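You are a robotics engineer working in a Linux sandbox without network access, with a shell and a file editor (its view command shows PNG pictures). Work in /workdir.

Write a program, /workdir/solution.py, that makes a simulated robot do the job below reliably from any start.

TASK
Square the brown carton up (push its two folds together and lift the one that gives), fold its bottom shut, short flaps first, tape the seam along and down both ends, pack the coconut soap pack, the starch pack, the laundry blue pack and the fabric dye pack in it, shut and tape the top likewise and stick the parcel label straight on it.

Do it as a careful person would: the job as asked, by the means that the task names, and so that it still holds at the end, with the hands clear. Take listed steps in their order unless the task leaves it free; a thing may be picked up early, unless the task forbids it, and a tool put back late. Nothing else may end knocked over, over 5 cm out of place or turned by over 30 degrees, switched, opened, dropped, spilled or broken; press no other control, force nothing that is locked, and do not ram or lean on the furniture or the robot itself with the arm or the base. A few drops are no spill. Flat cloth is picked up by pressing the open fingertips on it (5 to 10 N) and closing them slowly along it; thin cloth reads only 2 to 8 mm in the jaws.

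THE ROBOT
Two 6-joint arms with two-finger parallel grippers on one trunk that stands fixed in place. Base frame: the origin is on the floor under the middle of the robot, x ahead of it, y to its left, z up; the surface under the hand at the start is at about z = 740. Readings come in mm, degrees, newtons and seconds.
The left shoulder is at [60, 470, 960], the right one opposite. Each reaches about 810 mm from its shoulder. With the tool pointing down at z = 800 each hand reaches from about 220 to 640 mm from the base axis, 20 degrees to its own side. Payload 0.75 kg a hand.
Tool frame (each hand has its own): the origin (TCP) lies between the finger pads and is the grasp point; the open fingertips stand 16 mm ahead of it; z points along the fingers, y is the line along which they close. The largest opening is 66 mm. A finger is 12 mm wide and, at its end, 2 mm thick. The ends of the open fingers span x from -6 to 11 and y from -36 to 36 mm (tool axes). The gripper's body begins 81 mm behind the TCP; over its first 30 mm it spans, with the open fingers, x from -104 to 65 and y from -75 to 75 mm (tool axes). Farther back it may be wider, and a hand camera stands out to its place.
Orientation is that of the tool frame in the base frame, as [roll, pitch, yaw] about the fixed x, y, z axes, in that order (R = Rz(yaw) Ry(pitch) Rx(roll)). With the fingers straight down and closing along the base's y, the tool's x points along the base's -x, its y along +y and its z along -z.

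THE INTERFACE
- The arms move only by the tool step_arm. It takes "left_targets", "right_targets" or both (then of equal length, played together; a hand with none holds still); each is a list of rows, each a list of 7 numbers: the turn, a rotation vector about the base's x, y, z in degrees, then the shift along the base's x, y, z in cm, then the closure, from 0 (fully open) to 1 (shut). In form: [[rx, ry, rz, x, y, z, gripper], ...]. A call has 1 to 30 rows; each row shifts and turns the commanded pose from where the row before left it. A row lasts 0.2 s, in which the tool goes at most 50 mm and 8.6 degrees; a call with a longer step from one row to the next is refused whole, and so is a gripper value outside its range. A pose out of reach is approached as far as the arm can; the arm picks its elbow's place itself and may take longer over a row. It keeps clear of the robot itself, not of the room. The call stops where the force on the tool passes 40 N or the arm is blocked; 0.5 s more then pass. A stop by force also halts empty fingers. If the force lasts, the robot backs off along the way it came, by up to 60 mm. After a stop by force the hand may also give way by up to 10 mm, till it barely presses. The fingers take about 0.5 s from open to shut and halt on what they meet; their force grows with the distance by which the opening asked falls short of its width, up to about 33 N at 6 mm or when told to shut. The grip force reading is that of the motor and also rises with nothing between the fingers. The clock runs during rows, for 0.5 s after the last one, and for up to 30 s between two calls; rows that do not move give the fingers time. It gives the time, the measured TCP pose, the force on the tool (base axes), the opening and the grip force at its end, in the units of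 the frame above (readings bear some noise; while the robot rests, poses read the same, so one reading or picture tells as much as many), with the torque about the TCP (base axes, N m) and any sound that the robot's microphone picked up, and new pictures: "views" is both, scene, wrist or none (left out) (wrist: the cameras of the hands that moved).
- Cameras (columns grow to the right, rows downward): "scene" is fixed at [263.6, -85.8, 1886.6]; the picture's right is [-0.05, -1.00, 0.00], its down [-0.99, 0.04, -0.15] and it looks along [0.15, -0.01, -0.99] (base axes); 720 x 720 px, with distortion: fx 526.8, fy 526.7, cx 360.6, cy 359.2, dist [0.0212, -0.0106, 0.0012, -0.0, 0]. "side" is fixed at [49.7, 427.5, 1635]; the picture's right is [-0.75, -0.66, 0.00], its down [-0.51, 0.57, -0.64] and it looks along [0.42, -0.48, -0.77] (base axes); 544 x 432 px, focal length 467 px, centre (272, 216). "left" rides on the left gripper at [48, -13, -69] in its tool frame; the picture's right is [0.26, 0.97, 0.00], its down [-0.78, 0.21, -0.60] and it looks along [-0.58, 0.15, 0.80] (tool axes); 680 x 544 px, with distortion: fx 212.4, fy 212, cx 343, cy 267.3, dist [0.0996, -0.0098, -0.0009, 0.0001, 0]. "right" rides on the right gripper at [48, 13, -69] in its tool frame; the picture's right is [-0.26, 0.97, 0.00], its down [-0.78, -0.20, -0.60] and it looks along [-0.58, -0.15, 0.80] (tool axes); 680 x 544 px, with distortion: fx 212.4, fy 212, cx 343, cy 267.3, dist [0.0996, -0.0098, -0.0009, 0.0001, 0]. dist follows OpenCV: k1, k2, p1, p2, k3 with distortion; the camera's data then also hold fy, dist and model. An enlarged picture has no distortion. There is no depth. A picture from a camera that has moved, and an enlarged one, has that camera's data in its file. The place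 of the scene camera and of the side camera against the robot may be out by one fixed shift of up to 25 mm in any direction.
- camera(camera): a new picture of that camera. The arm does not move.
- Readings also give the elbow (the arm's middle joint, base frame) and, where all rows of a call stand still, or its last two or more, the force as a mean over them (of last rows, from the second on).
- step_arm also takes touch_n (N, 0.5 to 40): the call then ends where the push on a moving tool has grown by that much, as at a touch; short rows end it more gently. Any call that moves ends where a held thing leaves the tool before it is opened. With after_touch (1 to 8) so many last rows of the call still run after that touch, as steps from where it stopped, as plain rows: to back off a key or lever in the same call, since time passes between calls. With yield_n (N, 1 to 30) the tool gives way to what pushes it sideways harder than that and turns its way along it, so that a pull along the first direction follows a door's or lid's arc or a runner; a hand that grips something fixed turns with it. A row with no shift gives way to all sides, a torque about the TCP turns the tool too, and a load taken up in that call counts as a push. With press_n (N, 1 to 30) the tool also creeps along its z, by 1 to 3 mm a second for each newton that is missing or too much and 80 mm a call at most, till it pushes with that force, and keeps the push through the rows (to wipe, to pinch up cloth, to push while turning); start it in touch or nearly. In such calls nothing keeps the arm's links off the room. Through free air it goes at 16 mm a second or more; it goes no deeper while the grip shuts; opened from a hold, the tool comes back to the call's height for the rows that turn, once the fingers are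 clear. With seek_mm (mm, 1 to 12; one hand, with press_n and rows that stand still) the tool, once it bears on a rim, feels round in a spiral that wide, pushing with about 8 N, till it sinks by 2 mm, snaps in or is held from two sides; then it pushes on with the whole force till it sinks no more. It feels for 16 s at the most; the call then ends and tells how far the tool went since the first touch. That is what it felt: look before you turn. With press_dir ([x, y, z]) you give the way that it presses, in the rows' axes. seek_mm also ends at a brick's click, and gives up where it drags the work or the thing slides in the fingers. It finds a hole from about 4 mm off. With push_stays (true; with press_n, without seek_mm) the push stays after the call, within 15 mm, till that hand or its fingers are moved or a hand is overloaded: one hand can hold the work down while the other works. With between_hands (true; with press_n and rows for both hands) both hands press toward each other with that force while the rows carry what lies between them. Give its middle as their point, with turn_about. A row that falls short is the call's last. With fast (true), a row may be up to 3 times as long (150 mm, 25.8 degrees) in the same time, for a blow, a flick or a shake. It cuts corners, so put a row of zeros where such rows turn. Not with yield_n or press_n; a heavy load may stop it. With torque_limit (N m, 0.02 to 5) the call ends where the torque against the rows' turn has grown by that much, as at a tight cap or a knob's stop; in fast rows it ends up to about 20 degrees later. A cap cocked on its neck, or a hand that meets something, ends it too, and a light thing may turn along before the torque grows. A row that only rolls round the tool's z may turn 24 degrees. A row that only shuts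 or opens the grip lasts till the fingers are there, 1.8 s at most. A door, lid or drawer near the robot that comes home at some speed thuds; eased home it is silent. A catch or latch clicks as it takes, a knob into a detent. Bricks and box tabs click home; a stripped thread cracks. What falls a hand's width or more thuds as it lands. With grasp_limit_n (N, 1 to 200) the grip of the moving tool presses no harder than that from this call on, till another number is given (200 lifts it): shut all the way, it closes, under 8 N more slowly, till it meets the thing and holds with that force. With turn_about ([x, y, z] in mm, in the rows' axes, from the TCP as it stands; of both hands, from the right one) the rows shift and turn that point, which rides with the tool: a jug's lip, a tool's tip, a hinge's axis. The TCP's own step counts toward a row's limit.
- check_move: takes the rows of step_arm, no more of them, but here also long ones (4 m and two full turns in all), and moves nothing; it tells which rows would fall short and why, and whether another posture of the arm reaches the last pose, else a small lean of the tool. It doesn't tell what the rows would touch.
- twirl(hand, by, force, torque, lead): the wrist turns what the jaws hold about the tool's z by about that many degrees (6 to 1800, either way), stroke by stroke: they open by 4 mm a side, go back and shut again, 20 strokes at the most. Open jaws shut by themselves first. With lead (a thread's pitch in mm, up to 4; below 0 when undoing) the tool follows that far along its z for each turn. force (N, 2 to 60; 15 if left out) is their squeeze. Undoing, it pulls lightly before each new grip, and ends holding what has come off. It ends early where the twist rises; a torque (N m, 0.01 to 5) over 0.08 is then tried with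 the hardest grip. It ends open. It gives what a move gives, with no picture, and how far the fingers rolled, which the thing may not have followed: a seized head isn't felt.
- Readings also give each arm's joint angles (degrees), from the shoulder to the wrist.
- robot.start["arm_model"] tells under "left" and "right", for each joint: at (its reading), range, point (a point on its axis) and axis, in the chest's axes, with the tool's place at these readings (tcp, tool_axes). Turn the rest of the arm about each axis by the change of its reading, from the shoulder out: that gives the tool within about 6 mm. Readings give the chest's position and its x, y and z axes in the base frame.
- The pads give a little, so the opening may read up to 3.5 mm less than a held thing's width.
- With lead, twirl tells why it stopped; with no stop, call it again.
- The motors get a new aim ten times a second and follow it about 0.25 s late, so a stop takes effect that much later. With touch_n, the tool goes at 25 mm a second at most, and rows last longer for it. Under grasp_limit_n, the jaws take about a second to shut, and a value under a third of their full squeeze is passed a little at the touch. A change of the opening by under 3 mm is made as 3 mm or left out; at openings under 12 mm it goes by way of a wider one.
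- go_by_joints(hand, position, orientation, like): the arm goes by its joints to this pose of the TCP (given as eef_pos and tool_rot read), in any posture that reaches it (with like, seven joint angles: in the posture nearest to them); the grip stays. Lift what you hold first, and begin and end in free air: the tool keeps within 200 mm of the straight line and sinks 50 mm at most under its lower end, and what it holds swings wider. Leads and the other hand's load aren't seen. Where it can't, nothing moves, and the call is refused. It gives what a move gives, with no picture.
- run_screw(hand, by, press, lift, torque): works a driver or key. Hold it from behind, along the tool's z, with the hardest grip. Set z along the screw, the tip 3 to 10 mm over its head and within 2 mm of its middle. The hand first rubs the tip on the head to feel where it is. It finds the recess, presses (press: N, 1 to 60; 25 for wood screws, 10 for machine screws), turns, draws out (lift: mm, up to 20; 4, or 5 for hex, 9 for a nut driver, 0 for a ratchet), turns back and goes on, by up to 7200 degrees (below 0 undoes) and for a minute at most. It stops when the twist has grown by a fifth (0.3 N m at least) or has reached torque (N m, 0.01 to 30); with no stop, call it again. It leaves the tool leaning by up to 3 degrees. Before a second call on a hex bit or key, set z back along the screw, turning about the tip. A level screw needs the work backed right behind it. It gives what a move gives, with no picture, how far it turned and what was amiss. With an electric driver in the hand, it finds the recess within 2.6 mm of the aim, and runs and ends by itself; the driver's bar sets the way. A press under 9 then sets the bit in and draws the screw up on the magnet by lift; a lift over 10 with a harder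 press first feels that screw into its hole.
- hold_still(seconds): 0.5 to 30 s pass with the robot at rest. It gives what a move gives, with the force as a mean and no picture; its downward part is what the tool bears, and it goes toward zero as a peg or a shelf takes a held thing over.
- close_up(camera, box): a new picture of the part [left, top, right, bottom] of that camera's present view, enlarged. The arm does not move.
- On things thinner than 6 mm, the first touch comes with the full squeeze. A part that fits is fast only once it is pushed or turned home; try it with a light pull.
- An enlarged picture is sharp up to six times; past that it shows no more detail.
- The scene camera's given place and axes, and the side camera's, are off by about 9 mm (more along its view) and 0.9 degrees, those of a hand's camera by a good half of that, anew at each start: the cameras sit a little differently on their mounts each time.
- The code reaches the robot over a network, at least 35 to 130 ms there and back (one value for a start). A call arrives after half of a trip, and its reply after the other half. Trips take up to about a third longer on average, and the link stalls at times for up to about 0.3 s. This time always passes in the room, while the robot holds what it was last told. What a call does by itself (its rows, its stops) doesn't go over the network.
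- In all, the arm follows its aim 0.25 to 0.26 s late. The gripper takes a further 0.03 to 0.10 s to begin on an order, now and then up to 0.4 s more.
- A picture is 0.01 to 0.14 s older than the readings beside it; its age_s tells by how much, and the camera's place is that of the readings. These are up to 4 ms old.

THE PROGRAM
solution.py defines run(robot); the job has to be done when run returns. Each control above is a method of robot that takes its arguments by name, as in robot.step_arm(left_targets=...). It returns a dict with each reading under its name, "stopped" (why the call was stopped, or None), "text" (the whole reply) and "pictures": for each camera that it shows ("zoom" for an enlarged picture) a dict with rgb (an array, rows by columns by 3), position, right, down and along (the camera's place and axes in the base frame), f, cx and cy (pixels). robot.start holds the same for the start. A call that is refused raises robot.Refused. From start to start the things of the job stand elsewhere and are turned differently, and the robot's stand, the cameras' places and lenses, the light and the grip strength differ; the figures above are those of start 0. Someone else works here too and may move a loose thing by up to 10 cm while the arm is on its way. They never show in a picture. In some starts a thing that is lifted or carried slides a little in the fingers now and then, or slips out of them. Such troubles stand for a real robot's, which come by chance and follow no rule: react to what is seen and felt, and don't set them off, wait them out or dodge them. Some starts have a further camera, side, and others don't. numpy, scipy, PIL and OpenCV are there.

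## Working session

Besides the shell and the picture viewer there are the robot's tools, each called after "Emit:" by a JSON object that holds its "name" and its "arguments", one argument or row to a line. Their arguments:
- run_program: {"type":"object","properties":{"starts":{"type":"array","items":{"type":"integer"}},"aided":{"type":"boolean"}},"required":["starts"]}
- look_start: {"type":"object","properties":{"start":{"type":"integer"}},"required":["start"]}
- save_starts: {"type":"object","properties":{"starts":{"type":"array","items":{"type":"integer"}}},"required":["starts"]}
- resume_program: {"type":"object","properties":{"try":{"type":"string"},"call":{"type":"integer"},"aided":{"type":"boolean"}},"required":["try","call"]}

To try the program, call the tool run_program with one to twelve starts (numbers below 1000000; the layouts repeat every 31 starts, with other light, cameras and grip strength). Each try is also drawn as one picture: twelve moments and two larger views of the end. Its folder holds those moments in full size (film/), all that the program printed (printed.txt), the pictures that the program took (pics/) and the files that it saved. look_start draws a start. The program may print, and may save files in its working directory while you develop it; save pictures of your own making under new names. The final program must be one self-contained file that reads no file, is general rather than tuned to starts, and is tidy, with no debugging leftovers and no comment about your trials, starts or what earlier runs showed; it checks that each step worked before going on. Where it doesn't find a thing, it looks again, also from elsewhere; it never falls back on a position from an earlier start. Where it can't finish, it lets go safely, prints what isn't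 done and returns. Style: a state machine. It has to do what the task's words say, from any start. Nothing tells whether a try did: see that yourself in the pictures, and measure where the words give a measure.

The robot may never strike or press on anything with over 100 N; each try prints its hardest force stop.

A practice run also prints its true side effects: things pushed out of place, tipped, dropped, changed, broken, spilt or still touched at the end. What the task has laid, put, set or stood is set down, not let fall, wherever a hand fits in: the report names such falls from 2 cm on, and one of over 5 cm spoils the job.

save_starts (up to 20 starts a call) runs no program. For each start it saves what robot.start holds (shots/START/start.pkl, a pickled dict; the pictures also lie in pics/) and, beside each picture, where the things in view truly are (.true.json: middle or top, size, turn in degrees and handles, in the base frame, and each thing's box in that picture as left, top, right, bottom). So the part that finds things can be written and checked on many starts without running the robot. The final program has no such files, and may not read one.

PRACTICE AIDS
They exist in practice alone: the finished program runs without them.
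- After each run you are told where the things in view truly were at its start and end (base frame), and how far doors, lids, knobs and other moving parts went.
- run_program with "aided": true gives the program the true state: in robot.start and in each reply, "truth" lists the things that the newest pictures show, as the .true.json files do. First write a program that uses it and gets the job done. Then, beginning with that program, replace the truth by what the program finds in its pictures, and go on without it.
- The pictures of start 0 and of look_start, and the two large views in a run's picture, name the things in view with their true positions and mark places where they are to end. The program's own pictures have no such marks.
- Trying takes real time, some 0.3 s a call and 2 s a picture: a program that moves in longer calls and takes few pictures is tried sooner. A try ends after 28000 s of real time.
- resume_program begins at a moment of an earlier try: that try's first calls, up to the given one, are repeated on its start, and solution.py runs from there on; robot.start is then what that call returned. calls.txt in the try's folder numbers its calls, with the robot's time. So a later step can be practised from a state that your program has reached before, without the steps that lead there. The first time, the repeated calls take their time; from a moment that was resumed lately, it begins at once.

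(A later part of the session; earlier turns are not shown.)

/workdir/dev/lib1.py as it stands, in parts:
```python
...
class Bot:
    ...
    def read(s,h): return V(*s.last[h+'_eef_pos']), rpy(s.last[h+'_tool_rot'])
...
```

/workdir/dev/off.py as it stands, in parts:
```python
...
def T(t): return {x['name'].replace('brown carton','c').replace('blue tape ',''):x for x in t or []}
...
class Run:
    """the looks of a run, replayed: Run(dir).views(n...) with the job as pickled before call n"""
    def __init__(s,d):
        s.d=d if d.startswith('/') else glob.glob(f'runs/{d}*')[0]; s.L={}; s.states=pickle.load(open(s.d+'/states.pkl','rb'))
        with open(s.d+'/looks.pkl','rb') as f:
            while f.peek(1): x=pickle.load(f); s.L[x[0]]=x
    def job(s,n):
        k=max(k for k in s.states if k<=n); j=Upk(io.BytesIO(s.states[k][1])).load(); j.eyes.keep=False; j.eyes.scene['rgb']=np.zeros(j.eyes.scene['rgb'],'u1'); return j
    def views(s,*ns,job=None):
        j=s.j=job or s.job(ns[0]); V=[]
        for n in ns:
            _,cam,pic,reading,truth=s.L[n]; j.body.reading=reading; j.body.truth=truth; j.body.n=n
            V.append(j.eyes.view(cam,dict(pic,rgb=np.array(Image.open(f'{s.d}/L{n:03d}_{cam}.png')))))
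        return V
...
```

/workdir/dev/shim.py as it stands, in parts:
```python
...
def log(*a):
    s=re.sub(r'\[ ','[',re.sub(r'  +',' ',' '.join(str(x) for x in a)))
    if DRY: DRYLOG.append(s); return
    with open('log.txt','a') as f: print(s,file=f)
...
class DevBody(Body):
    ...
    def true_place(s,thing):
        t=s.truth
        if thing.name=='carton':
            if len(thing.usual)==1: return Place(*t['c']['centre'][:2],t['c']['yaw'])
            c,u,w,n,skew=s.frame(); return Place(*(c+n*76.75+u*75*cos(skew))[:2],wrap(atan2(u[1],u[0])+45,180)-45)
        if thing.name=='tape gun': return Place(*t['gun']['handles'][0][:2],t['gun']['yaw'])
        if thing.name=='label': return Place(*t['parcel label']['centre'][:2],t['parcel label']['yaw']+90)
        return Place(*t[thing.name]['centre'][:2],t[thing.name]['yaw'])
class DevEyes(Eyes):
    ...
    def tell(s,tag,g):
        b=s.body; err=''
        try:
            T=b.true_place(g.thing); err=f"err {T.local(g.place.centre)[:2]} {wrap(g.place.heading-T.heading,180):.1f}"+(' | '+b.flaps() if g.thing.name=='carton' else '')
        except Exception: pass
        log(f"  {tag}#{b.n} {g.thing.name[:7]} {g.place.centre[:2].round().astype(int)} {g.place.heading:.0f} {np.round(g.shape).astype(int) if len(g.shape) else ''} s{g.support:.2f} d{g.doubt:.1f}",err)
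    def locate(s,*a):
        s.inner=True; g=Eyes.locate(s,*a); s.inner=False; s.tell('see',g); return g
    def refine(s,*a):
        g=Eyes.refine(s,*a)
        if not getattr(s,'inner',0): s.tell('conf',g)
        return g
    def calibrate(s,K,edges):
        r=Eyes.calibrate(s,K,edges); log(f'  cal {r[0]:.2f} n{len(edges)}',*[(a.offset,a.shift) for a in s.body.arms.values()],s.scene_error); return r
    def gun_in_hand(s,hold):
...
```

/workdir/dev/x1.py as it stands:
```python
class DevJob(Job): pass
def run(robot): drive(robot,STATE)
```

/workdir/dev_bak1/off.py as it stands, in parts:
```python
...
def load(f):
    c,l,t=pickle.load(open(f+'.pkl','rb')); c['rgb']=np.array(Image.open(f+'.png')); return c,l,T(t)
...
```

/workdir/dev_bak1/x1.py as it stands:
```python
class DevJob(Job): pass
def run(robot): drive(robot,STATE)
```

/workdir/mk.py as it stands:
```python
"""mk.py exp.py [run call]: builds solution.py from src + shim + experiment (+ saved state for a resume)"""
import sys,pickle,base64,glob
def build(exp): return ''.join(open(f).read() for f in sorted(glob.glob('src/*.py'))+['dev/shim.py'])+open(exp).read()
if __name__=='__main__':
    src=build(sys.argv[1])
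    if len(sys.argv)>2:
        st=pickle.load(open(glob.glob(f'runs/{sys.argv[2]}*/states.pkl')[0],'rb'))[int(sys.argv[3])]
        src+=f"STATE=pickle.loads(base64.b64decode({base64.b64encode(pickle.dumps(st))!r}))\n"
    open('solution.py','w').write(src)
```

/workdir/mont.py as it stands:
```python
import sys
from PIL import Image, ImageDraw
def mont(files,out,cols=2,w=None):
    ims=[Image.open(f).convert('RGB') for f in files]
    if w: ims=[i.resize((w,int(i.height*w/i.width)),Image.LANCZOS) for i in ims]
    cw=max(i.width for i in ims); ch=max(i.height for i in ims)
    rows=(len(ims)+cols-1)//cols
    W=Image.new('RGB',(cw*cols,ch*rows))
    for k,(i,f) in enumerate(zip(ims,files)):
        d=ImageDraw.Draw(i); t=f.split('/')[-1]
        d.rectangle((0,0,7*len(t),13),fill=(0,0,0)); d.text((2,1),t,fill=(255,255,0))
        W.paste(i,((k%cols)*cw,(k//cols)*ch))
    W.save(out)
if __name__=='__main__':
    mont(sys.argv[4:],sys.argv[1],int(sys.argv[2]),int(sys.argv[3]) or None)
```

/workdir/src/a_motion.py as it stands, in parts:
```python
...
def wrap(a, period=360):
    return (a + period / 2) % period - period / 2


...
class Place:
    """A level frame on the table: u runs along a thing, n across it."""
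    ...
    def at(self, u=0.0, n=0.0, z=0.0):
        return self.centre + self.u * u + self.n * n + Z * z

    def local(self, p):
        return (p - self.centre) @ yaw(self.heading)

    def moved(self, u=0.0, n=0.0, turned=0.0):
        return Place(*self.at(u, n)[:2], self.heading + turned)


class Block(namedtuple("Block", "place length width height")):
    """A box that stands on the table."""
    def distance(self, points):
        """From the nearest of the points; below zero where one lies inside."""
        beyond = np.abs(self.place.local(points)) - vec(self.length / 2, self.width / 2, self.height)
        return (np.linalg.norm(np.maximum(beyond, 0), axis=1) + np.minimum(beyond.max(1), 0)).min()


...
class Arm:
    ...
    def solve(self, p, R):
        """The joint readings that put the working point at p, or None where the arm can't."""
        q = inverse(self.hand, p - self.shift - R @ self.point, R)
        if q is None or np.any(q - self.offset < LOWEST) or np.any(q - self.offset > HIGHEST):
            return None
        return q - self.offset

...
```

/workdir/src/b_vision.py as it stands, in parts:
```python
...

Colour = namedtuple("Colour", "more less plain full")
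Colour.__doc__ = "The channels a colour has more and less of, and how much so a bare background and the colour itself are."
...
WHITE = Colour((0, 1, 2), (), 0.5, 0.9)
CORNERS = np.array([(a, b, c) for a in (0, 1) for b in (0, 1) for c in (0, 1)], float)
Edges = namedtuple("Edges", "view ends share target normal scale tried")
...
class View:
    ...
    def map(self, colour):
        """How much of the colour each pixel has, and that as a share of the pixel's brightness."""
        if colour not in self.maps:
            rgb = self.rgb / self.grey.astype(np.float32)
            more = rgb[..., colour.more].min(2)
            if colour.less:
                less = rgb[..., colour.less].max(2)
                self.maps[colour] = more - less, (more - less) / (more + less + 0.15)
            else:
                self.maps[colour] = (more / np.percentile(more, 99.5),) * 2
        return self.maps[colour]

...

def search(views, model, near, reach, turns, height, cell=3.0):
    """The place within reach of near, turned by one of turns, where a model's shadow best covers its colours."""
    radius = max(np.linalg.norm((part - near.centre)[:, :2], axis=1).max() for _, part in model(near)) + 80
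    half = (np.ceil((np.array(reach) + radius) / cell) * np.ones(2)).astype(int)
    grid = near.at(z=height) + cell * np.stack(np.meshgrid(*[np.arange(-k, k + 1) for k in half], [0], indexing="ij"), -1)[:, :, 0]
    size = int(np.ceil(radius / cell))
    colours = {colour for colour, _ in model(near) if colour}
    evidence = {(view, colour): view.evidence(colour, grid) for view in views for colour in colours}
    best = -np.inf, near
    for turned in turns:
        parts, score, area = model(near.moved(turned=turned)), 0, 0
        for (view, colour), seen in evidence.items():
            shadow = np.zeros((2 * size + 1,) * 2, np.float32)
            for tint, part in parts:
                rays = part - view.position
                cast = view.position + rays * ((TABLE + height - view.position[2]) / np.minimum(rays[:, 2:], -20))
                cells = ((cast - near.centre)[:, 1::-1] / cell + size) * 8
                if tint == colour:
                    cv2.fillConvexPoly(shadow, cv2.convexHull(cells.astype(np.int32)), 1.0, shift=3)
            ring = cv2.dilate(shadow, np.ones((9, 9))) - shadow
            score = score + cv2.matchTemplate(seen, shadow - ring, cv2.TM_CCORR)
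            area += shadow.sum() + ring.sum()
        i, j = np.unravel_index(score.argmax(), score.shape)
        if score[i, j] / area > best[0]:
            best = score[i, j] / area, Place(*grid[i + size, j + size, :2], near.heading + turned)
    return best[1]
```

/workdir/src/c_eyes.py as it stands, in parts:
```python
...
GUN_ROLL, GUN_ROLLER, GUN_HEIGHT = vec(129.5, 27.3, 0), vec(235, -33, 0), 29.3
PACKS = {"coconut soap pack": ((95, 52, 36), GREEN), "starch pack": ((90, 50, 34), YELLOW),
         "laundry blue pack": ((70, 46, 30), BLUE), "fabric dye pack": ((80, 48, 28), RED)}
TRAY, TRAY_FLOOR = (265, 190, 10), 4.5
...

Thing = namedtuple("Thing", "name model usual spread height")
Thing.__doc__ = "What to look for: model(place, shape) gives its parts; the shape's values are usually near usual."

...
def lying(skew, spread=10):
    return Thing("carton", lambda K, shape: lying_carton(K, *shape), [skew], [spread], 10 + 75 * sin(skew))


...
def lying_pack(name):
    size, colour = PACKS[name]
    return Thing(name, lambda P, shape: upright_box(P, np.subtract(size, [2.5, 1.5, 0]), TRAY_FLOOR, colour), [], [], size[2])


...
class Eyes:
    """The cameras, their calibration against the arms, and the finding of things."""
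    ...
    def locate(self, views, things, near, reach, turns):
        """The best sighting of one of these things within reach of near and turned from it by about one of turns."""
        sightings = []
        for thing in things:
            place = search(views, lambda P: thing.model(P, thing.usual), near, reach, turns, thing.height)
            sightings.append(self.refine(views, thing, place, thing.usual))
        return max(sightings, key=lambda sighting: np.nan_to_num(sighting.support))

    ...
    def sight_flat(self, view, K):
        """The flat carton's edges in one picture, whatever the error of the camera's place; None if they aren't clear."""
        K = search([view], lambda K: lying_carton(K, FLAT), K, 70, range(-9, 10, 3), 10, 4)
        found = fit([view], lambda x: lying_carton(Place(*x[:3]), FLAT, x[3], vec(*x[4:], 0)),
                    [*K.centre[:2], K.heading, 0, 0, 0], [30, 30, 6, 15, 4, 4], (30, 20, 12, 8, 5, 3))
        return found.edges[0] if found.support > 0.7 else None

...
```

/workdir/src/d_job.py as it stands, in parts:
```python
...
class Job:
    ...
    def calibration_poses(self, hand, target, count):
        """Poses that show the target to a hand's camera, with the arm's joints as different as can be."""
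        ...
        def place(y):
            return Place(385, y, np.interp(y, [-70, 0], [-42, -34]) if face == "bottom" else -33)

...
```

```bash
cd /workdir && python3 - <<'E'
s=open('src/b_vision.py').read()
i=s.index('Colour = namedtuple'); j=s.index('CORNERS =')
s=s[:i]+'''Colour = namedtuple("Colour", "hues plain full")
Colour.__doc__ = "A colour's range of hues, and how strongly a bare background and the colour itself show it."
BROWN, BLUE, WHITE = Colour((14, 42), 0.06, 0.2), Colour((195, 245), 0.03, 0.15), Colour(None, 0.5, 0.9)
GREEN, YELLOW, RED = Colour((100, 165), 0.03, 0.11), Colour((39.5, 70), 0.04, 0.17), Colour((-30, 12), 0.03, 0.15)
'''+s[j:]
s=s.replace('''            more = rgb[..., colour.more].min(2)
            if colour.less:
                less = rgb[..., colour.less].max(2)
                self.maps[colour] = more - less, (more - less) / (more + less + 0.15)
            else:
                self.maps[colour] = (more / np.percentile(more, 99.5),) * 2
''','''            most, least = rgb.max(2), rgb.min(2)
            if colour.hues:
                off = np.abs(wrap(cv2.cvtColor(rgb, cv2.COLOR_RGB2HSV)[..., 0] - sum(colour.hues) / 2))
                amount = (most - least) * np.clip((np.ptp(colour.hues) / 2 - off) / 4 + 0.5, 0, 1).astype(np.float32)
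                self.maps[colour] = amount, amount / (most + least + 0.15)
            else:
                self.maps[colour] = (least / np.percentile(least, 99.5),) * 2
''')
open('src/b_vision.py','w').write(s)
s=open('dev/shim.py').read()
s=s.replace('''            T=b.true_place(g.thing); err=''','''            T=b.true_place(g.thing)
            if hasattr(s,'gauge'): A,B=s.gauge; T=Place(*A.at(*B.local(T.centre)[:2])[:2],T.heading+A.heading-B.heading)
            err=''')
s=s.replace('''r=Eyes.calibrate(s,K,edges); log(f'  cal {r[0]:.2f} n{len(edges)}',*[(a.offset,a.shift) for a in s.body.arms.values()],s.scene_error); return r''','''r=Eyes.calibrate(s,K,edges); log(f'  cal {r[0]:.2f} n{len(edges)}',*[x for a in s.body.arms.values() for x in (a.offset,a.shift)],s.scene_error)
        if s.body.truth: s.gauge=r[1],s.body.true_place(lying(2)); log('  gauge',(s.gauge[0].centre-s.gauge[1].centre)[:2],round(s.gauge[0].heading-s.gauge[1].heading,1))
        return r''')
open('dev/shim.py','w').write(s)
E
cat > /tmp/t.py <<'E'
exec(open('dev/off.py').read())
for st in (1,2,3,5,6,7,8,10,11):
    R=Run(f'056_start{st}/'[:-1]) if st!=1 else Run('/workdir/runs/056_start1')
    n0=[k for k,v in R.states.items() if v[0]=='survey'][0]; ns=[n for n in R.L if n>n0][:2]; V=R.views(*ns); o=[]
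    for name in PACKS:
        g=Eyes.locate(R.j.eyes,V,[lying_pack(name)],Place(480,330,0),(220,240),range(-90,90,10)) if 0 else None
        th=lying_pack(name); P=search(V,lambda P:th.model(P,[]),Place(480,330,0),(220,240),range(-90,90,10),th.height); g=Eyes.refine(R.j.eyes,V,th,P,[])
        Tr=R.j.body.true_place(th); o.append(f"{(g.place.centre-Tr.centre)[:2].round()} {wrap(g.place.heading-Tr.heading,180):.0f} s{g.support:.2f} d{g.doubt:.1f}")
    print(st,' | '.join(o))
E
python3 /tmp/t.py
```

```text
1 [ 4. -1.] 0 s0.81 d0.4 | [ 3. -1.] 0 s0.73 d0.4 | [ 2. -0.] 1 s0.85 d0.6 | [ 5. -0.] 1 s0.93 d0.5
2 [ 7. -1.] -0 s0.98 d0.3 | [ 7. -1.] -0 s0.86 d0.5 | [ 8. -1.] -0 s0.88 d0.5 | [ 8. -2.] -0 s0.98 d0.4
3 [ 2. -2.] 0 s0.81 d0.5 | [ 4. -3.] -1 s0.96 d0.4 | [6. 5.] -41 s0.25 d1.0 | [ 2. -2.] -1 s0.97 d0.5
5 [12. -9.] -0 s0.79 d0.4 | [11. -6.] -1 s0.93 d0.4 | [ 10. -10.] -0 s0.80 d0.6 | [ 9. -8.] -1 s0.80 d0.5
6 [ 3. -4.] -0 s0.97 d0.5 | [ 4. -4.] -1 s0.93 d0.6 | [ 5. -5.] 0 s1.00 d0.7 | [ 8. -6.] 1 s0.93 d0.7
7 [3. 1.] 1 s0.83 d0.4 | [ -6. -26.] -90 s0.60 d0.9 | [3. 2.] -0 s0.95 d0.5 | [2. 1.] 0 s0.95 d0.4
8 [ 3. -4.] -0 s0.70 d0.4 | [ -7. -22.] -71 s0.22 d1.9 | [ 3. -2.] -5 s0.63 d0.7 | [ 2. -1.] -0 s0.86 d0.5
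10 [ 1. -2.] -1 s0.96 d0.3 | [ 2. -2.] -0 s0.90 d0.4 | [ 1. -2.] -0 s1.00 d0.6 | [ 1. -2.] -0 s0.93 d0.5
11 [-2.  1.] 0 s0.88 d0.4 | [-2.  1.] -0 s0.76 d0.6 | [-2.  2.] 1 s0.95 d0.5 | [-2.  2.] 1 s0.86 d0.5
```

```bash
cd /workdir && python3 - <<'E'
s=open('src/b_vision.py').read()
s=s.replace('''def search(views, model, near, reach, turns, height, cell=3.0):
    """The place within reach of near, turned by one of turns, where a model's shadow best covers its colours."""''','''def search(views, model, near, reach, turns, height, cell=3.0, gaps=1):
    """For each of turns, the place within reach of near where a model's shadow best covers its colours; the best first."""''')
s=s.replace('''    evidence = {(view, colour): view.evidence(colour, grid) for view in views for colour in colours}
    best = -np.inf, near
''','''    filler = cv2.getStructuringElement(cv2.MORPH_ELLIPSE, (int(gaps / cell) | 1,) * 2)
    evidence = {(view, colour): cv2.morphologyEx(view.evidence(colour, grid), cv2.MORPH_CLOSE, filler)
                for view in views for colour in colours}
    found = []
''')
s=s.replace('''        if score[i, j] / area > best[0]:
            best = score[i, j] / area, Place(*grid[i + size, j + size, :2], near.heading + turned)
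    return best[1]''','''        found.append((score[i, j] / area, Place(*grid[i + size, j + size, :2], near.heading + turned)))
    return [place for _, place in sorted(found, key=lambda pair: -pair[0])]''')
open('src/b_vision.py','w').write(s)
s=open('src/c_eyes.py').read()
s=s.replace('''Thing = namedtuple("Thing", "name model usual spread height")
Thing.__doc__ = "What to look for: model(place, shape) gives its parts; the shape's values are usually near usual."''','''Thing = namedtuple("Thing", "name model usual spread height gaps", defaults=(1,))
Thing.__doc__ = "What to look for: model(place, shape) gives its parts, whose colour may have gaps; shape is near usual."''')
s=s.replace("TRAY_FLOOR, colour), [], [], size[2])","TRAY_FLOOR, colour), [], [], size[2], 45)")
s=s.replace('''            place = search(views, lambda P: thing.model(P, thing.usual), near, reach, turns, thing.height)
            sightings.append(self.refine(views, thing, place, thing.usual))
''','''            places = search(views, lambda P: thing.model(P, thing.usual), near, reach, turns, thing.height, gaps=thing.gaps)
            while places:
                sightings.append(self.refine(views, thing, places[0], thing.usual))
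                unlike = [P for P in places if abs(wrap(P.heading - places[0].heading, 180)) > 30]
                places = [] if sightings[-1].support > 0.8 else unlike
''')
s=s.replace("K, 70, range(-9, 10, 3), 10, 4)","K, 70, range(-9, 10, 3), 10, 4)[0]")
open('src/c_eyes.py','w').write(s)
s=open('dev/off.py').read()
s=s.replace("s.d=d if d.startswith('/') else glob.glob(f'runs/{d}*')[0]","s.d=d if d.startswith('/') else f'runs/{d}'")
s+="DevEyes.tell=lambda *a:0\n"
open('dev/off.py','w').write(s)
E
cat > /tmp/t.py <<'E'
exec(open('dev/off.py').read())
for st in (1,2,3,5,6,7,8,10,11):
    R=Run(f'056_start{st}')
    n0=[k for k,v in R.states.items() if v[0]=='survey'][0]; ns=[n for n in R.L if n>n0][:2]; V=R.views(*ns); o=[]; t0=time.time()
    for name in PACKS:
        th=lying_pack(name); g=R.j.eyes.locate(V,[th],Place(480,330,0),(220,240),range(-90,90,10))
        Tr=R.j.body.true_place(th); o.append(f"{(g.place.centre-Tr.centre)[:2].round()} {wrap(g.place.heading-Tr.heading,180):.0f} s{g.support:.2f} d{g.doubt:.1f}")
    print(st,' | '.join(o),round(time.time()-t0,1))
E
python3 /tmp/t.py; grep -B1 -A1 -m1 NOTE runs/056_start0/log.txt | cut -c1-150; python3 - <<'E'
import os; os.chdir('/workdir')
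exec(open('dev/off.py').read())
R=Run('056_start0')
for n in sorted(R.L)[10:22]: print(n,R.L[n][1],np.array(R.L[n][3]['right_joint angles']).round(),R.L[n][3]['right_eef_pos'])
j=R.job(3); K=Place(407,-59,-99)
for w in j.calibration_poses('right',K.at(75,0,10),8): print(j.body.arms['right'].solve(w.p,w.R).round(),w.p.round())
E
```

```text
1 [ 4. -1.] 0 s0.81 d0.4 | [ 3. -1.] 0 s0.73 d0.4 | [ 2. -0.] 1 s0.85 d0.6 | [ 5. -0.] 1 s0.93 d0.5 0.5
2 [ 7. -1.] -0 s0.98 d0.3 | [ 7. -1.] -0 s0.86 d0.5 | [ 8. -1.] -0 s0.88 d0.5 | [ 8. -2.] -0 s0.98 d0.4 0.5
3 [ 2. -2.] 0 s0.81 d0.5 | [ 4. -3.] -1 s0.96 d0.4 | [ 2. -3.] 1 s0.79 d0.7 | [ 2. -2.] -1 s0.97 d0.5 0.5
5 [12. -9.] -0 s0.79 d0.4 | [11. -6.] -1 s0.93 d0.4 | [ 10. -10.] -0 s0.80 d0.6 | [ 9. -8.] -1 s0.80 d0.5 0.6
6 [ 3. -4.] -0 s0.97 d0.5 | [ 4. -4.] -1 s0.93 d0.6 | [ 5. -5.] 0 s1.00 d0.7 | [ 8. -6.] 1 s0.93 d0.7 0.5
7 [3. 1.] 1 s0.83 d0.4 | [3. 1.] 0 s0.97 d0.4 | [3. 2.] -0 s0.95 d0.5 | [2. 1.] 0 s0.95 d0.4 0.5
8 [ 3. -4.] -0 s0.70 d0.4 | [ 3. -2.] -2 s1.00 d0.4 | [ 3. -2.] -5 s0.63 d0.7 | [ 2. -1.] -0 s0.86 d0.5 0.6
10 [ 1. -2.] -1 s0.96 d0.3 | [ 2. -2.] -0 s0.90 d0.4 | [ 1. -2.] -0 s1.00 d0.6 | [ 1. -2.] -0 s0.93 d0.5 0.5
11 [-2.  1.] 0 s0.88 d0.4 | [-2.  1.] -0 s0.76 d0.6 | [-2.  2.] 1 s0.95 d0.5 | [-2.  2.] 1 s0.86 d0.5 0.5
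 conf#24 carton [405 -46] -99 [2] s1.00 d0.2 err [-12.6 -4.1] -0.4 | bW178
 NOTE#38 {'right hand out of reach, approached as far as the arm can': "row 24 (row 24: the arm would meet the robot's body; short by 3.0 mm and 3.0 d
TROUBLE calibrate a pose was out of reach
24 scene [-16.  -5.   0. 111.  46.  86.  68.] [383.4, -413.9, 1041.6]
27 right [  88.  -23.    0.  137.  -44.   60. -157.] [188.9, -222.1, 983.0]
29 right [   6.  -36.    0.  153.   61.   51. -155.] [263.7, -314.7, 977.2]
31 right [  34.   41.    0.   45.   20.  107. -141.] [435.9, -140.0, 982.3]
33 right [ 89.  52.   0.  38. -42. 109. -18.] [198.2, 35.1, 960.2]
35 right [45. 13.  0. 90.  0. 63. -0.] [392.3, -140.5, 983.5]
37 right [ 73. -12.   0. 146. -83.  34. 103.] [260.7, -194.8, 933.2]
42 scene [-15.  -6.   0. 112.  44.  86.  67.] [379.4, -413.8, 1044.4]
43 scene [-15.  -6.   0. 112.  44.  86.  67.] [379.4, -413.8, 1044.4]
45 left [-15.  -6.   0. 111.  44.  86.  66.] [381.6, -414.8, 1045.4]
47 left [-16.  -6.   0. 111.  44.  86.  66.] [381.9, -415.0, 1045.7]
49 left [-16.  -6.   0. 111.  44.  86.  66.] [382.3, -415.3, 1045.5]
[  87.  -24.  138.  -43.   61. -159.] [ 201. -228.  970.]
[   2.  -37.  154.   61.   52. -158.] [ 268. -313.  966.]
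[  32.   39.   49.   20.  106. -143.] [ 433. -152.  966.]
[ 88.  50.  41. -42. 108. -18.] [215.  21. 947.]
[43. 11. 91.  1. 63. -2.] [ 397. -149.  970.]
[-10. -36. 163.  64.  57. 118.] [ 245. -339.  924.]
[ 69. -15. 151. -88.  32. 134.] [ 279. -219.  916.]
[ 60.  36.  56. -19. 103. 147.] [351. -97. 963.]
```

```bash
cd /workdir && for s in 3 11 10; do echo "-- $s"; sed -n '/^== square/,/^== stand_up/p' runs/056_start$s/log.txt | grep -v -E "^ T|^==" | cut -c1-150 | head -$([ $s = 3 ] && echo 62 || ([ $s = 11 ] && echo 30 || echo 12)); done
```

```text
-- 3
 see#74 carton [419 -9] -86 [2] s0.94 d0.1 err [1.7 3.1] 0.1 | bW178
 conf#78 carton [419 -9] -86 [2] s0.88 d0.2 err [1.1 3.2] 0.1 | bW178
 NOTE#79 {'stopped': 'stopped in row 7 (right hand): the force on the tool passed its limit at 43 N (the readings are from after the stop); the comman
#79
TROUBLE square stopped in row 7 (right hand): the force on the tool passed its limit at 43 N (the readings are from after the stop); the commanded pos
#81 l p[415 122 1031] e[10 -7 21] F[0 0 -6] g0
#82 r p[452 -280 1018] e[4 1 8] F[0 0 -6] g13
 see#86 carton [420 -9] -86 [2] s0.97 d0.2 err [0.9 3.6] 0.1 | bW178
 see#89 carton [420 -9] -86 [2] s0.97 d0.2 err [1.2 3.5] 0.2 | bW178
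 conf#93 carton [419 -8] -86 [2] s0.89 d0.2 err [0.7 3.4] -0.0 | bW178
 NOTE#94 {'stopped': 'stopped in row 7 (right hand): the force on the tool passed its limit at 40 N (the readings are from after the stop); the comman
#94
TROUBLE square stopped in row 7 (right hand): the force on the tool passed its limit at 40 N (the readings are from after the stop); the commanded pos
#96 l p[422 118 1023] e[7 -4 13] F[1 -1 -8] g0
#97 r p[456 -278 1018] e[5 1 8] F[1 1 -6] g13
 see#101 carton [420 -9] -86 [2] s0.96 d0.2 err [1.3 4.1] 0.3 | bW178
 see#104 carton [421 -9] -86 [2] s0.94 d0.2 err [1.5 4.8] 0.3 | bW178
 conf#108 carton [419 -9] -86 [2] s0.88 d0.2 err [1.3 3.2] 0.2 | bW178
#109 l p[418 104 765] e[6 -6 17] F[1 1 4] g0 r p[443 -273 760] e[2 5 11] F[0 2 10] g13
#110 l p[417 104 752] e[5 -6 16] F[-8 7 5] g0 r p[442 -273 748] e[1 5 10] F[-4 1 7] g13
#111 l p[418 101 767] e[6 -5 14] F[-1 0 -7] g0 r p[443 -268 763] e[3 1 8] F[-9 -4 4] g13
#112 l p[419 101 768] e[6 -6 15] F[1 0 -8] g0 r p[445 -267 757] e[5 3 9] F[-11 -4 3] g13
#113 l p[419 101 769] e[7 -6 16] F[3 -1 -6] g0 r p[444 -267 755] e[4 2 8] F[-9 -4 3] g13
#114 l p[417 89 767] e[4 -5 15] F[-9 8 3] g0 r p[443 -241 755] e[5 1 8] F[-10 -4 2] g13
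#115 r p[442 -235 777] e[4 2 8] F[0 -1 -7] g13
#116 l p[418 95 766] e[5 -4 13] F[11 -9 -8] g0 r p[442 -228 846] e[5 2 9] F[-1 0 -8] g13
#117 l p[418 98 766] e[6 -3 14] F[9 -7 -7] g0 r p[437 -170 893] e[4 3 9] F[-11 -7 -1] g13
#118 l p[417 112 824] e[5 -3 13] F[10 -7 -7] g0 r p[431 -91 903] e[4 2 9] F[-11 -8 -1] g13
#119 l p[422 34 825] e[4 -3 14] F[-9 8 4] g0 r p[437 -170 902] e[4 2 8] F[13 7 0] g13
#120 l p[413 173 985] e[6 -4 14] F[0 -1 -8] g0 r p[435 -138 895] e[4 3 8] F[-10 -7 0] g13
#121 r p[430 -75 853] e[4 2 8] F[-10 -9 1] g13
#123 r p[439 -200 903] e[4 2 8] F[11 6 -3] g13
#124 r p[447 -300 972] e[5 2 9] F[1 1 -7] g13
 see#128 carton [419 -9] -86 [3] s1.00 d0.2 err [2. 3.3] 0.0 | bW178
TROUBLE square the carton did not stay square
 see#132 carton [419 -9] -86 [2] s0.99 d0.2 err [2.1 3.2] 0.0 | bW178
 see#135 carton [419 -9] -86 [2] s0.88 d0.2 err [2.1 2.9] -0.0 | bW178
 conf#139 carton [419 -8] -86 [2] s0.86 d0.2 err [1.3 3. ] -0.1 | bW178
#140 l p[413 106 763] e[3 -4 15] F[-4 2 4] g0 r p[440 -274 758] e[2 3 9] F[2 1 4] g13
#141 l p[414 105 751] e[3 -5 15] F[-8 5 5] g0 r p[439 -274 747] e[1 3 9] F[-4 -1 6] g13
#142 l p[417 102 767] e[6 -5 15] F[0 -1 -8] g0 r p[442 -267 762] e[5 2 9] F[-10 -5 4] g13
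#143 l p[417 102 767] e[6 -5 15] F[-1 0 -7] g0 r p[442 -266 756] e[5 3 10] F[-9 -5 4] g13
#144 l p[417 101 768] e[6 -5 16] F[0 0 -7] g0 r p[441 -267 754] e[4 3 9] F[-10 -5 3] g13
#145 l p[416 90 767] e[4 -4 15] F[-10 7 4] g0 r p[440 -241 755] e[5 2 10] F[-10 -5 3] g13
#146 r p[441 -234 777] e[6 3 10] F[-2 -1 -8] g13
#147 l p[416 96 765] e[5 -2 13] F[8 -8 -8] g0 r p[440 -227 846] e[6 3 10] F[2 2 -7] g13
#148 l p[416 98 765] e[5 -3 13] F[8 -7 -7] g0 r p[435 -170 892] e[4 3 9] F[-11 -6 -1] g13
#149 l p[416 113 824] e[6 -2 14] F[9 -7 -7] g0 r p[429 -92 902] e[4 2 9] F[-11 -8 -1] g13
#150 l p[421 34 824] e[5 -3 15] F[-9 7 4] g0 r p[434 -169 901] e[4 2 8] F[12 6 -2] g13
#151 l p[413 174 984] e[7 -3 14] F[0 -1 -7] g0 r p[433 -137 895] e[4 4 9] F[-10 -7 1] g13
#152 r p[428 -75 852] e[4 3 9] F[-10 -9 1] g13
#154 r p[437 -199 902] e[4 3 8] F[13 7 -3] g13
#155 r p[445 -300 971] e[5 2 9] F[1 0 -6] g13
 see#159 carton [420 -4] -86 [3] s1.00 d0.2 err [1.4 3.7] -0.1 | bW178
TROUBLE square the carton did not stay square
-- 11
 see#59 carton [496 40] -121 [2] s0.95 d0.1 err [-1. -1.5] 0.1 | bW178
 conf#63 carton [496 40] -121 [2] s0.94 d0.2 err [-1. -1.6] -0.0 | bW178
#64 l p[526 159 749] e[-2 -1 1] F[-15 6 4] g0 r p[325 -174 746] e[-3 0 -3] F[2 3 4] g14
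#65 l p[527 157 743] e[0 -3 7] F[-16 9 11] g0 r p[325 -173 742] e[-3 0 4] F[-5 -6 23] g14
#66 l p[524 158 744] e[-1 1 0] F[9 -2 -6] g0 r p[331 -168 749] e[-1 -1 0] F[-6 -10 2] g14
#67 l p[530 160 747] e[11 14 3] F[21 2 -3] g0 r p[340 -154 743] e[-6 -11 -6] F[-17 -24 8] g14
#68 r p[347 -138 773] e[-1 1 2] F[-2 -3 -6] g14
#69 l p[523 148 751] e[1 -2 7] F[-13 6 2] g0 r p[353 -132 833] e[0 0 1] F[-2 -1 -7] g14
#70 l p[525 150 753] e[2 -2 9] F[-13 4 3] g0 r p[379 -83 877] e[-2 0 -3] F[-9 -10 -1] g14
#71 l p[530 163 804] e[0 -1 2] F[-20 6 4] g0 r p[421 -16 888] e[-2 -1 -1] F[-12 -15 -1] g14
#72 l p[479 82 798] e[-1 0 -4] F[19 -9 -8] g0 r p[373 -97 888] e[-1 0 -1] F[9 12 -1] g14
#73 l p[551 201 963] e[-1 -1 1] F[-26 5 -3] g0 r p[387 -72 879] e[-2 0 -3] F[-9 -12 -1] g14
#74 r p[420 -19 836] e[-2 -2 -3] F[-9 -14 0] g14
#76 r p[357 -123 889] e[-1 1 0] F[9 11 0] g14
#77 r p[306 -209 957] e[0 2 0] F[-1 0 -8] g14
 see#81 carton [495 34] -119 [2] s0.96 d0.1 err [-1.3 -1.3] 0.5 | bW178
TROUBLE square the carton did not stay square
 see#85 carton [496 34] -118 [2] s0.86 d0.2 err [-1.4 -1.2] 0.6 | bW178
 see#88 carton [495 34] -118 [2] s0.86 d0.1 err [-1.4 -1.5] 0.5 | bW178
 conf#92 carton [496 34] -119 [2] s0.90 d0.2 err [-1.9 -1.5] 0.5 | bW178
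#93 l p[522 153 747] e[1 -2 -1] F[-11 6 4] g0 r p[331 -187 748] e[-5 -1 -1] F[2 3 4] g14
#94 l p[523 151 744] e[2 -4 8] F[-20 11 14] g0 r p[331 -188 742] e[-5 -2 4] F[-10 -11 24] g14
#95 l p[520 153 743] e[0 0 -1] F[17 -6 -6] g0 r p[337 -179 748] e[-4 -1 -1] F[-7 -9 3] g14
#96 l p[519 152 743] e[-1 0 -1] F[18 -7 -7] g0 r p[336 -181 747] e[-4 -2 -3] F[-7 -9 2] g14
#97 l p[518 151 744] e[-2 -1 0] F[16 -6 -6] g0 r p[338 -180 750] e[-3 -1 -2] F[-7 -8 4] g14
#98 l p[524 155 746] e[10 13 1] F[12 5 0] g0 r p[348 -166 747] e[-5 -11 -5] F[-16 -23 9] g14
#99 r p[348 -162 764] e[-7 -11 -9] F[-8 -14 -8] g14
#100 l p[527 162 745] e[11 16 0] F[-7 11 0] g0 r p[356 -151 825] e[-3 -7 -6] F[-7 -10 -7] g14
#101 l p[525 156 748] e[8 9 4] F[-10 9 0] g0 r p[385 -94 877] e[-2 -1 -2] F[-10 -13 1] g14
#102 l p[526 161 802] e[2 1 0] F[-18 5 4] g0 r p[424 -23 895] e[0 1 6] F[-11 -14 3] g14
-- 10
 see#62 carton [445 88] -90 [2] s0.95 d0.2 err [1.8 -0.6] -0.0 | 
 conf#66 carton [445 89] -90 [2] s0.95 d0.2 err [1.4 -0.6] -0.3 | bW178
#67 l p[441 207 746] e[-4 -1 -2] F[-8 4 5] g0 r p[444 -178 751] e[-1 3 2] F[-2 2 9] g13
#68 l p[444 204 741] e[-1 -3 5] F[-12 10 18] g0 r p[443 -177 741] e[-2 3 3] F[-6 -2 8] g13
#69 l p[444 203 742] e[-1 -1 1] F[2 1 -5] g0 r p[446 -172 748] e[0 1 1] F[-10 -8 3] g14
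#70 l p[448 201 741] e[3 10 0] F[-16 19 13] g0 r p[456 -166 747] e[11 -20 0] F[-13 -25 10] g13
#71 r p[454 -165 759] e[9 -25 -11] F[2 -16 -7] g14
#72 l p[449 201 742] e[4 5 0] F[7 0 -4] g0 r p[452 -141 827] e[6 -8 -3] F[1 -6 -7] g14
#73 l p[448 202 742] e[3 4 0] F[12 -3 -6] g0 r p[449 -79 880] e[4 -3 2] F[-12 -12 1] g14
#74 l p[444 214 794] e[-2 2 -6] F[11 -3 -10] g0 r p[448 4 894] e[3 0 7] F[-14 -16 2] g14
#75 l p[446 101 798] e[1 3 -2] F[-10 12 5] g0 r p[449 -109 894] e[4 2 7] F[13 8 4] g14
#76 l p[445 238 958] e[0 0 -2] F[-1 -1 -8] g0 r p[448 -76 892] e[3 5 11] F[-9 -7 8] g14
```

```bash
cd /workdir && cat > /tmp/t.py <<'E'
exec(open('dev/off.py').read())
LAY=pickle.load(open('dev/layouts.pkl','rb'))
for i in range(31):
    L=LAY[i]; K=Place(*L['c']); G=Place(*L['gun']).moved(-93.7,-17.3); roll=K.local(G.at(*GUN_ROLL)); 
    packs=[Place(*p) for p in L['packs'].values()]; tray=Block(Place(*np.mean([P.centre[:2] for P in packs],0),packs[0].heading),*TRAY)
    edge=np.array([K.at(-112,n) for n in range(-127,128,8)])
    print(i,L['c'],'roll',roll[:2].round(),'gap',round(roll[0]-53-262),'tray gap',round(tray.distance(edge)),round(tray.distance(np.array([K.at(-112,0)]))))
E
python3 /tmp/t.py; python3 mont.py v/a.png 3 450 runs/056_start3/p0*.png runs/056_start3/L078*.png
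```

```text
0 (407.0, -59.0, -99.0) roll [323. 150.] gap 8 tray gap 26 57
1 (471.0, -69.0, -98.0) roll [313.  93.] gap -2 tray gap 57 67
2 (475.0, 11.0, -94.0) roll [324.  72.] gap 9 tray gap 88 93
3 (416.0, -8.0, -86.0) roll [327.  25.] gap 12 tray gap 19 60
4 (446.0, 40.0, -90.0) roll [344.  41.] gap 29 tray gap 22 91
5 (453.0, 85.0, -94.0) roll [350.  43.] gap 35 tray gap 24 33
6 (423.0, 54.0, -92.0) roll [350.  93.] gap 35 tray gap 91 99
7 (472.0, 19.0, -84.0) roll [324.  33.] gap 9 tray gap 61 64
8 (421.0, 91.0, -83.0) roll [327.  -3.] gap 12 tray gap 20 21
9 (430.0, 148.0, -87.0) roll [342.  15.] gap 27 tray gap 53 59
10 (446.0, 90.0, -90.0) roll [342.  50.] gap 27 tray gap 60 84
11 (497.0, 38.0, -121.0) roll [246. 200.] gap -69 tray gap 65 67
12 (427.0, -72.0, -73.0) roll [316. -55.] gap 1 tray gap 66 162
13 (423.0, 9.0, -109.0) roll [300. 188.] gap -15 tray gap 16 56
14 (446.0, 140.0, -90.0) roll [345.  41.] gap 30 tray gap 47 136
15 (446.0, -10.0, -90.0) roll [344.  41.] gap 29 tray gap 19 53
16 (407.0, -42.0, -92.0) roll [366.  81.] gap 51 tray gap 58 142
17 (414.0, -10.0, -83.0) roll [340.  16.] gap 25 tray gap 12 63
18 (467.0, 72.0, -87.0) roll [317.  25.] gap 2 tray gap 64 101
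19 (427.0, -65.0, -98.0) roll [325.  86.] gap 10 tray gap 56 75
20 (425.0, 113.0, -79.0) roll [323.  -0.] gap 8 tray gap 32 100
21 (418.0, -16.0, -96.0) roll [318. 106.] gap 3 tray gap 25 29
22 (395.0, 77.0, -95.0) roll [333. 142.] gap 18 tray gap 70 70
23 (425.0, 93.0, -76.0) roll [325. -34.] gap 10 tray gap 44 99
24 (390.0, -56.0, -103.0) roll [289. 169.] gap -26 tray gap 108 153
25 (395.0, 128.0, -65.0) roll [314. -46.] gap -1 tray gap 76 139
26 (446.0, -10.0, -90.0) roll [320.  24.] gap 5 tray gap 8 33
27 (496.0, 90.0, -90.0) roll [345.  41.] gap 30 tray gap 14 33
28 (436.0, 77.0, -101.0) roll [309. 153.] gap -6 tray gap 105 126
29 (446.0, 40.0, -90.0) roll [342.  37.] gap 27 tray gap 117 138
30 (472.0, 40.0, -88.0) roll [325.  70.] gap 10 tray gap 46 120
```

View /workdir/v/a.png

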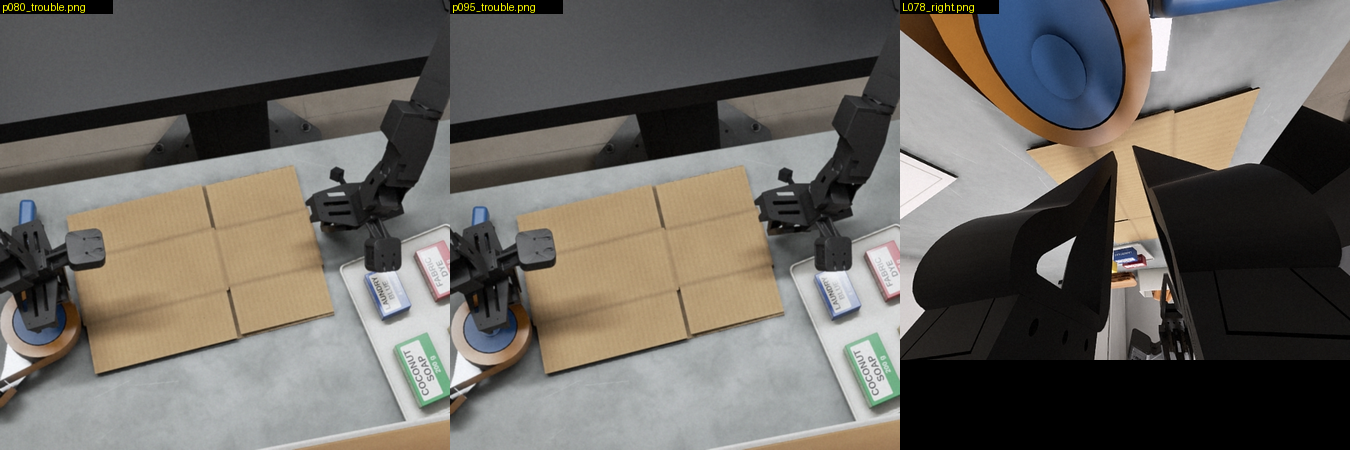

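```bash
cd /workdir && f(){ awk -v k=$2 '/^== fetch_gun/{c++} c>=k' runs/056_start$1/log.txt | sed -n '1,/^== \(end\|return_gun\)/p' | grep -v -E "^ T" | cut -c1-135; }; echo "-- 1"; f 1 1; echo "-- 11 top"; f 11 2; echo "-- 10"; f 10 1 | sed -n '/== start_tape/,$p'
```

```text
-- 1
== fetch_gun @134 t285
 see#137 tape gu [399 -444] 12 s0.99 d0.2 err [5.5 -0.2] 0.2
 conf#139 tape gu [401 -445] 12 s1.00 d0.2 err [6.9 -1.7] 0.4
#140 r p[456 -432 743] e[-3 0 -1] F[-1 0 12] g66
#144 grip r 1.00 -> 22.4 F10.1 4.0s
#145 r p[501 -422 853] e[1 -1 3] F[-13 -2 -2] g22
#146 grip r 1.00 -> 21.8 F32.4 1.0s
#147 r p[502 -421 962] e[3 0 2] F[1 0 -12] g22
 inhand#148 [-37.4 -0.5 -42.2] 38.0 side 0.8 true [-42.7 -1.4 -40.9] 38.9 side 0.3
== hold_flaps @148 t311
 conf#151 carton [373 -41] -34 [92 53 85 50 85] s0.93 d0.2 err [3.5 3.5] -0.6 | bB52 bW88 fB52 lB100 lW92 rB100 rW92
#152 l p[380 -47 964] e[2 -4 -2] F[0 -3 6] g56
#156 l p[377 -43 925] e[-1 0 2] F[-4 -1 30] g33
== start_tape @156 t324
 inhand#159 [-37.3 -0.9 -42.4] 38.1 side 0.9 true [-34.7 4.9 -45.3] 39.3 side 0.2
#160 r p[492 -121 856] e[0 1 3] F[2 0 3] g22
 NOTE#162 {'heard': 'rip, rip'}
#162 r p[472 -106 907] e[-5 6 -2] F[3 -3 -13] g22
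== tape_seam @162 t339
 NOTE#163 {'heard': 'rip, rip'}
#163 r p[429 -79 931] e[4 -3 0] F[10 9 10] g22
#164 l p[367 34 950] e[2 -2 6] F[-11 7 -1] g0
#165 l p[367 35 923] e[1 -1 1] F[0 1 23] g0
 NOTE#166 {'heard': 'rip, rip, rip'}
#166 r p[297 16 930] e[9 -2 -1] F[-2 -11 4] g22
== cut_tape @166 t354
#167 r p[252 44 901] e[-4 3 4] F[4 -21 -6] g22
#168 r p[273 33 893] e[2 2 -2] F[-9 25 -5] g22
#169 r p[274 34 876] e[3 3 3] F[-6 5 1] g22
TROUBLE cut_tape the tape did not stick to the far end
== recover:cut_tape @170 t361
== end @170 t361
-- 11 top
== fetch_gun @356 t764
 see#359 tape gu [424 -324] 7 s0.87 d0.2 err [-0.1 2. ] -0.6
 conf#361 tape gu [422 -325] 8 s1.00 d0.2 err [-1.4 0.7] -0.4
#362 r p[481 -317 745] e[-1 0 1] F[2 2 4] g66
#363 grip r 1.00 -> 22.1 F12.4 3.2s
#364 r p[523 -313 850] e[0 -1 0] F[-17 -6 -4] g22
#365 grip r 1.00 -> 21.8 F30.7 1.1s
#366 r p[522 -315 959] e[-1 -3 -1] F[-1 0 -12] g22
 inhand#367 [-34.1 -0.2 -39.5] 36.1 side 0.6 true [-34.3 1.3 -39.8] 36.3 side -0.2
== hold_flaps @367 t788
 conf#370 carton [377 -20] -28 [89 50 89 51 87] s0.98 d0.2 err [-1.2 0.8] 0.5 | bT52 bW90 fB90 fT52 lB90 lT88 lW90 rB90 rT88 rW90
#371 l p[382 -21 894] e[1 2 2] F[0 -3 4] g56
#373 l p[382 -21 852] e[1 1 2] F[-9 7 36] g33
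== start_tape @373 t800
 inhand#375 [-29.2 -0.4 -42.7] 41.5 side 0.6 true [-29.7 -0.3 -43.4] 42.0 side 0.4
#376 r p[503 -88 782] e[-1 -1 3] F[4 2 1] g22
 NOTE#378 {'heard': 'rip, snap, rip, rip'}
#378 r p[483 -74 828] e[-5 4 -7] F[11 1 -9] g22
== tape_seam @378 t813
 NOTE#379 {'heard': 'rip, rip'}
#379 r p[437 -52 856] e[5 -3 -2] F[11 8 10] g22
 NOTE#380 {'heard': 'rip'}
#380 l p[358 53 868] e[-1 -2 -2] F[-9 8 2] g0
#381 l p[359 53 849] e[0 -1 0] F[-7 4 26] g0
 NOTE#382 {'heard': 'rip, rip, rip'}
#382 r p[293 28 856] e[9 0 -1] F[-1 -11 9] g22
== cut_tape @382 t829
#383 r p[246 45 820] e[-3 0 -3] F[4 -18 -3] g22
#384 r p[266 38 814] e[1 1 -8] F[-9 23 -7] g24
#385 r p[267 37 794] e[2 0 -6] F[-6 8 1] g24
TROUBLE cut_tape the tape did not stick to the far end
== recover:cut_tape @386 t836
== end @386 t836
-- 10
== start_tape @146 t317
 inhand#148 [-32.4 -0.1 -40.6] 37.1 side 0.3 true [-35.2 1.1 -37.4] 37.6 side -0.3
#149 r p[495 -116 856] e[-1 3 3] F[1 0 2] g22
 NOTE#151 {'heard': 'rip'}
#151 r p[477 -100 901] e[-4 7 -8] F[8 -2 -12] g22
== tape_seam @151 t330
 NOTE#152 {'heard': 'rip, rip, rip'}
#152 r p[438 -74 928] e[8 -4 -3] F[9 6 9] g22
#153 l p[373 40 944] e[0 -1 0] F[-13 10 0] g0
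#154 l p[371 41 921] e[-1 -1 -1] F[-2 2 28] g0
 NOTE#155 {'heard': 'rip, rip, rip'}
#155 r p[304 22 929] e[9 -4 -2] F[-1 -10 6] g22
== cut_tape @155 t345
#156 r p[262 50 897] e[-1 1 0] F[3 -13 -3] g22
 NOTE#157 {'heard': 'rip'}
#157 r p[282 37 886] e[4 -2 -9] F[-8 25 -5] g22
 NOTE#158 {'heard': 'rip'}
#158 r p[284 36 871] e[6 -2 -2] F[-6 4 2] g22
#159 r p[282 33 863] e[4 -6 -9] F[-6 23 -5] g22
 NOTE#160 {'heard': 'snap'}
#160 r p[281 35 864] e[4 -4 -7] F[-6 21 -5] g22
#161 r p[261 48 962] e[0 -2 -7] F[5 19 2] g22
#162 l p[373 42 949] e[0 0 -3] F[-1 0 -8] g0
#163 l p[357 89 1010] e[0 0 -2] F[12 -11 0] g0
== return_gun @164 t363
```

```bash
cd /workdir && python3 mont.py v/a.png 3 500 $(ls runs/056_start1/p*end.png runs/056_start11/p*end.png runs/056_start2/p*end.png)
```

```text
(no output)
```

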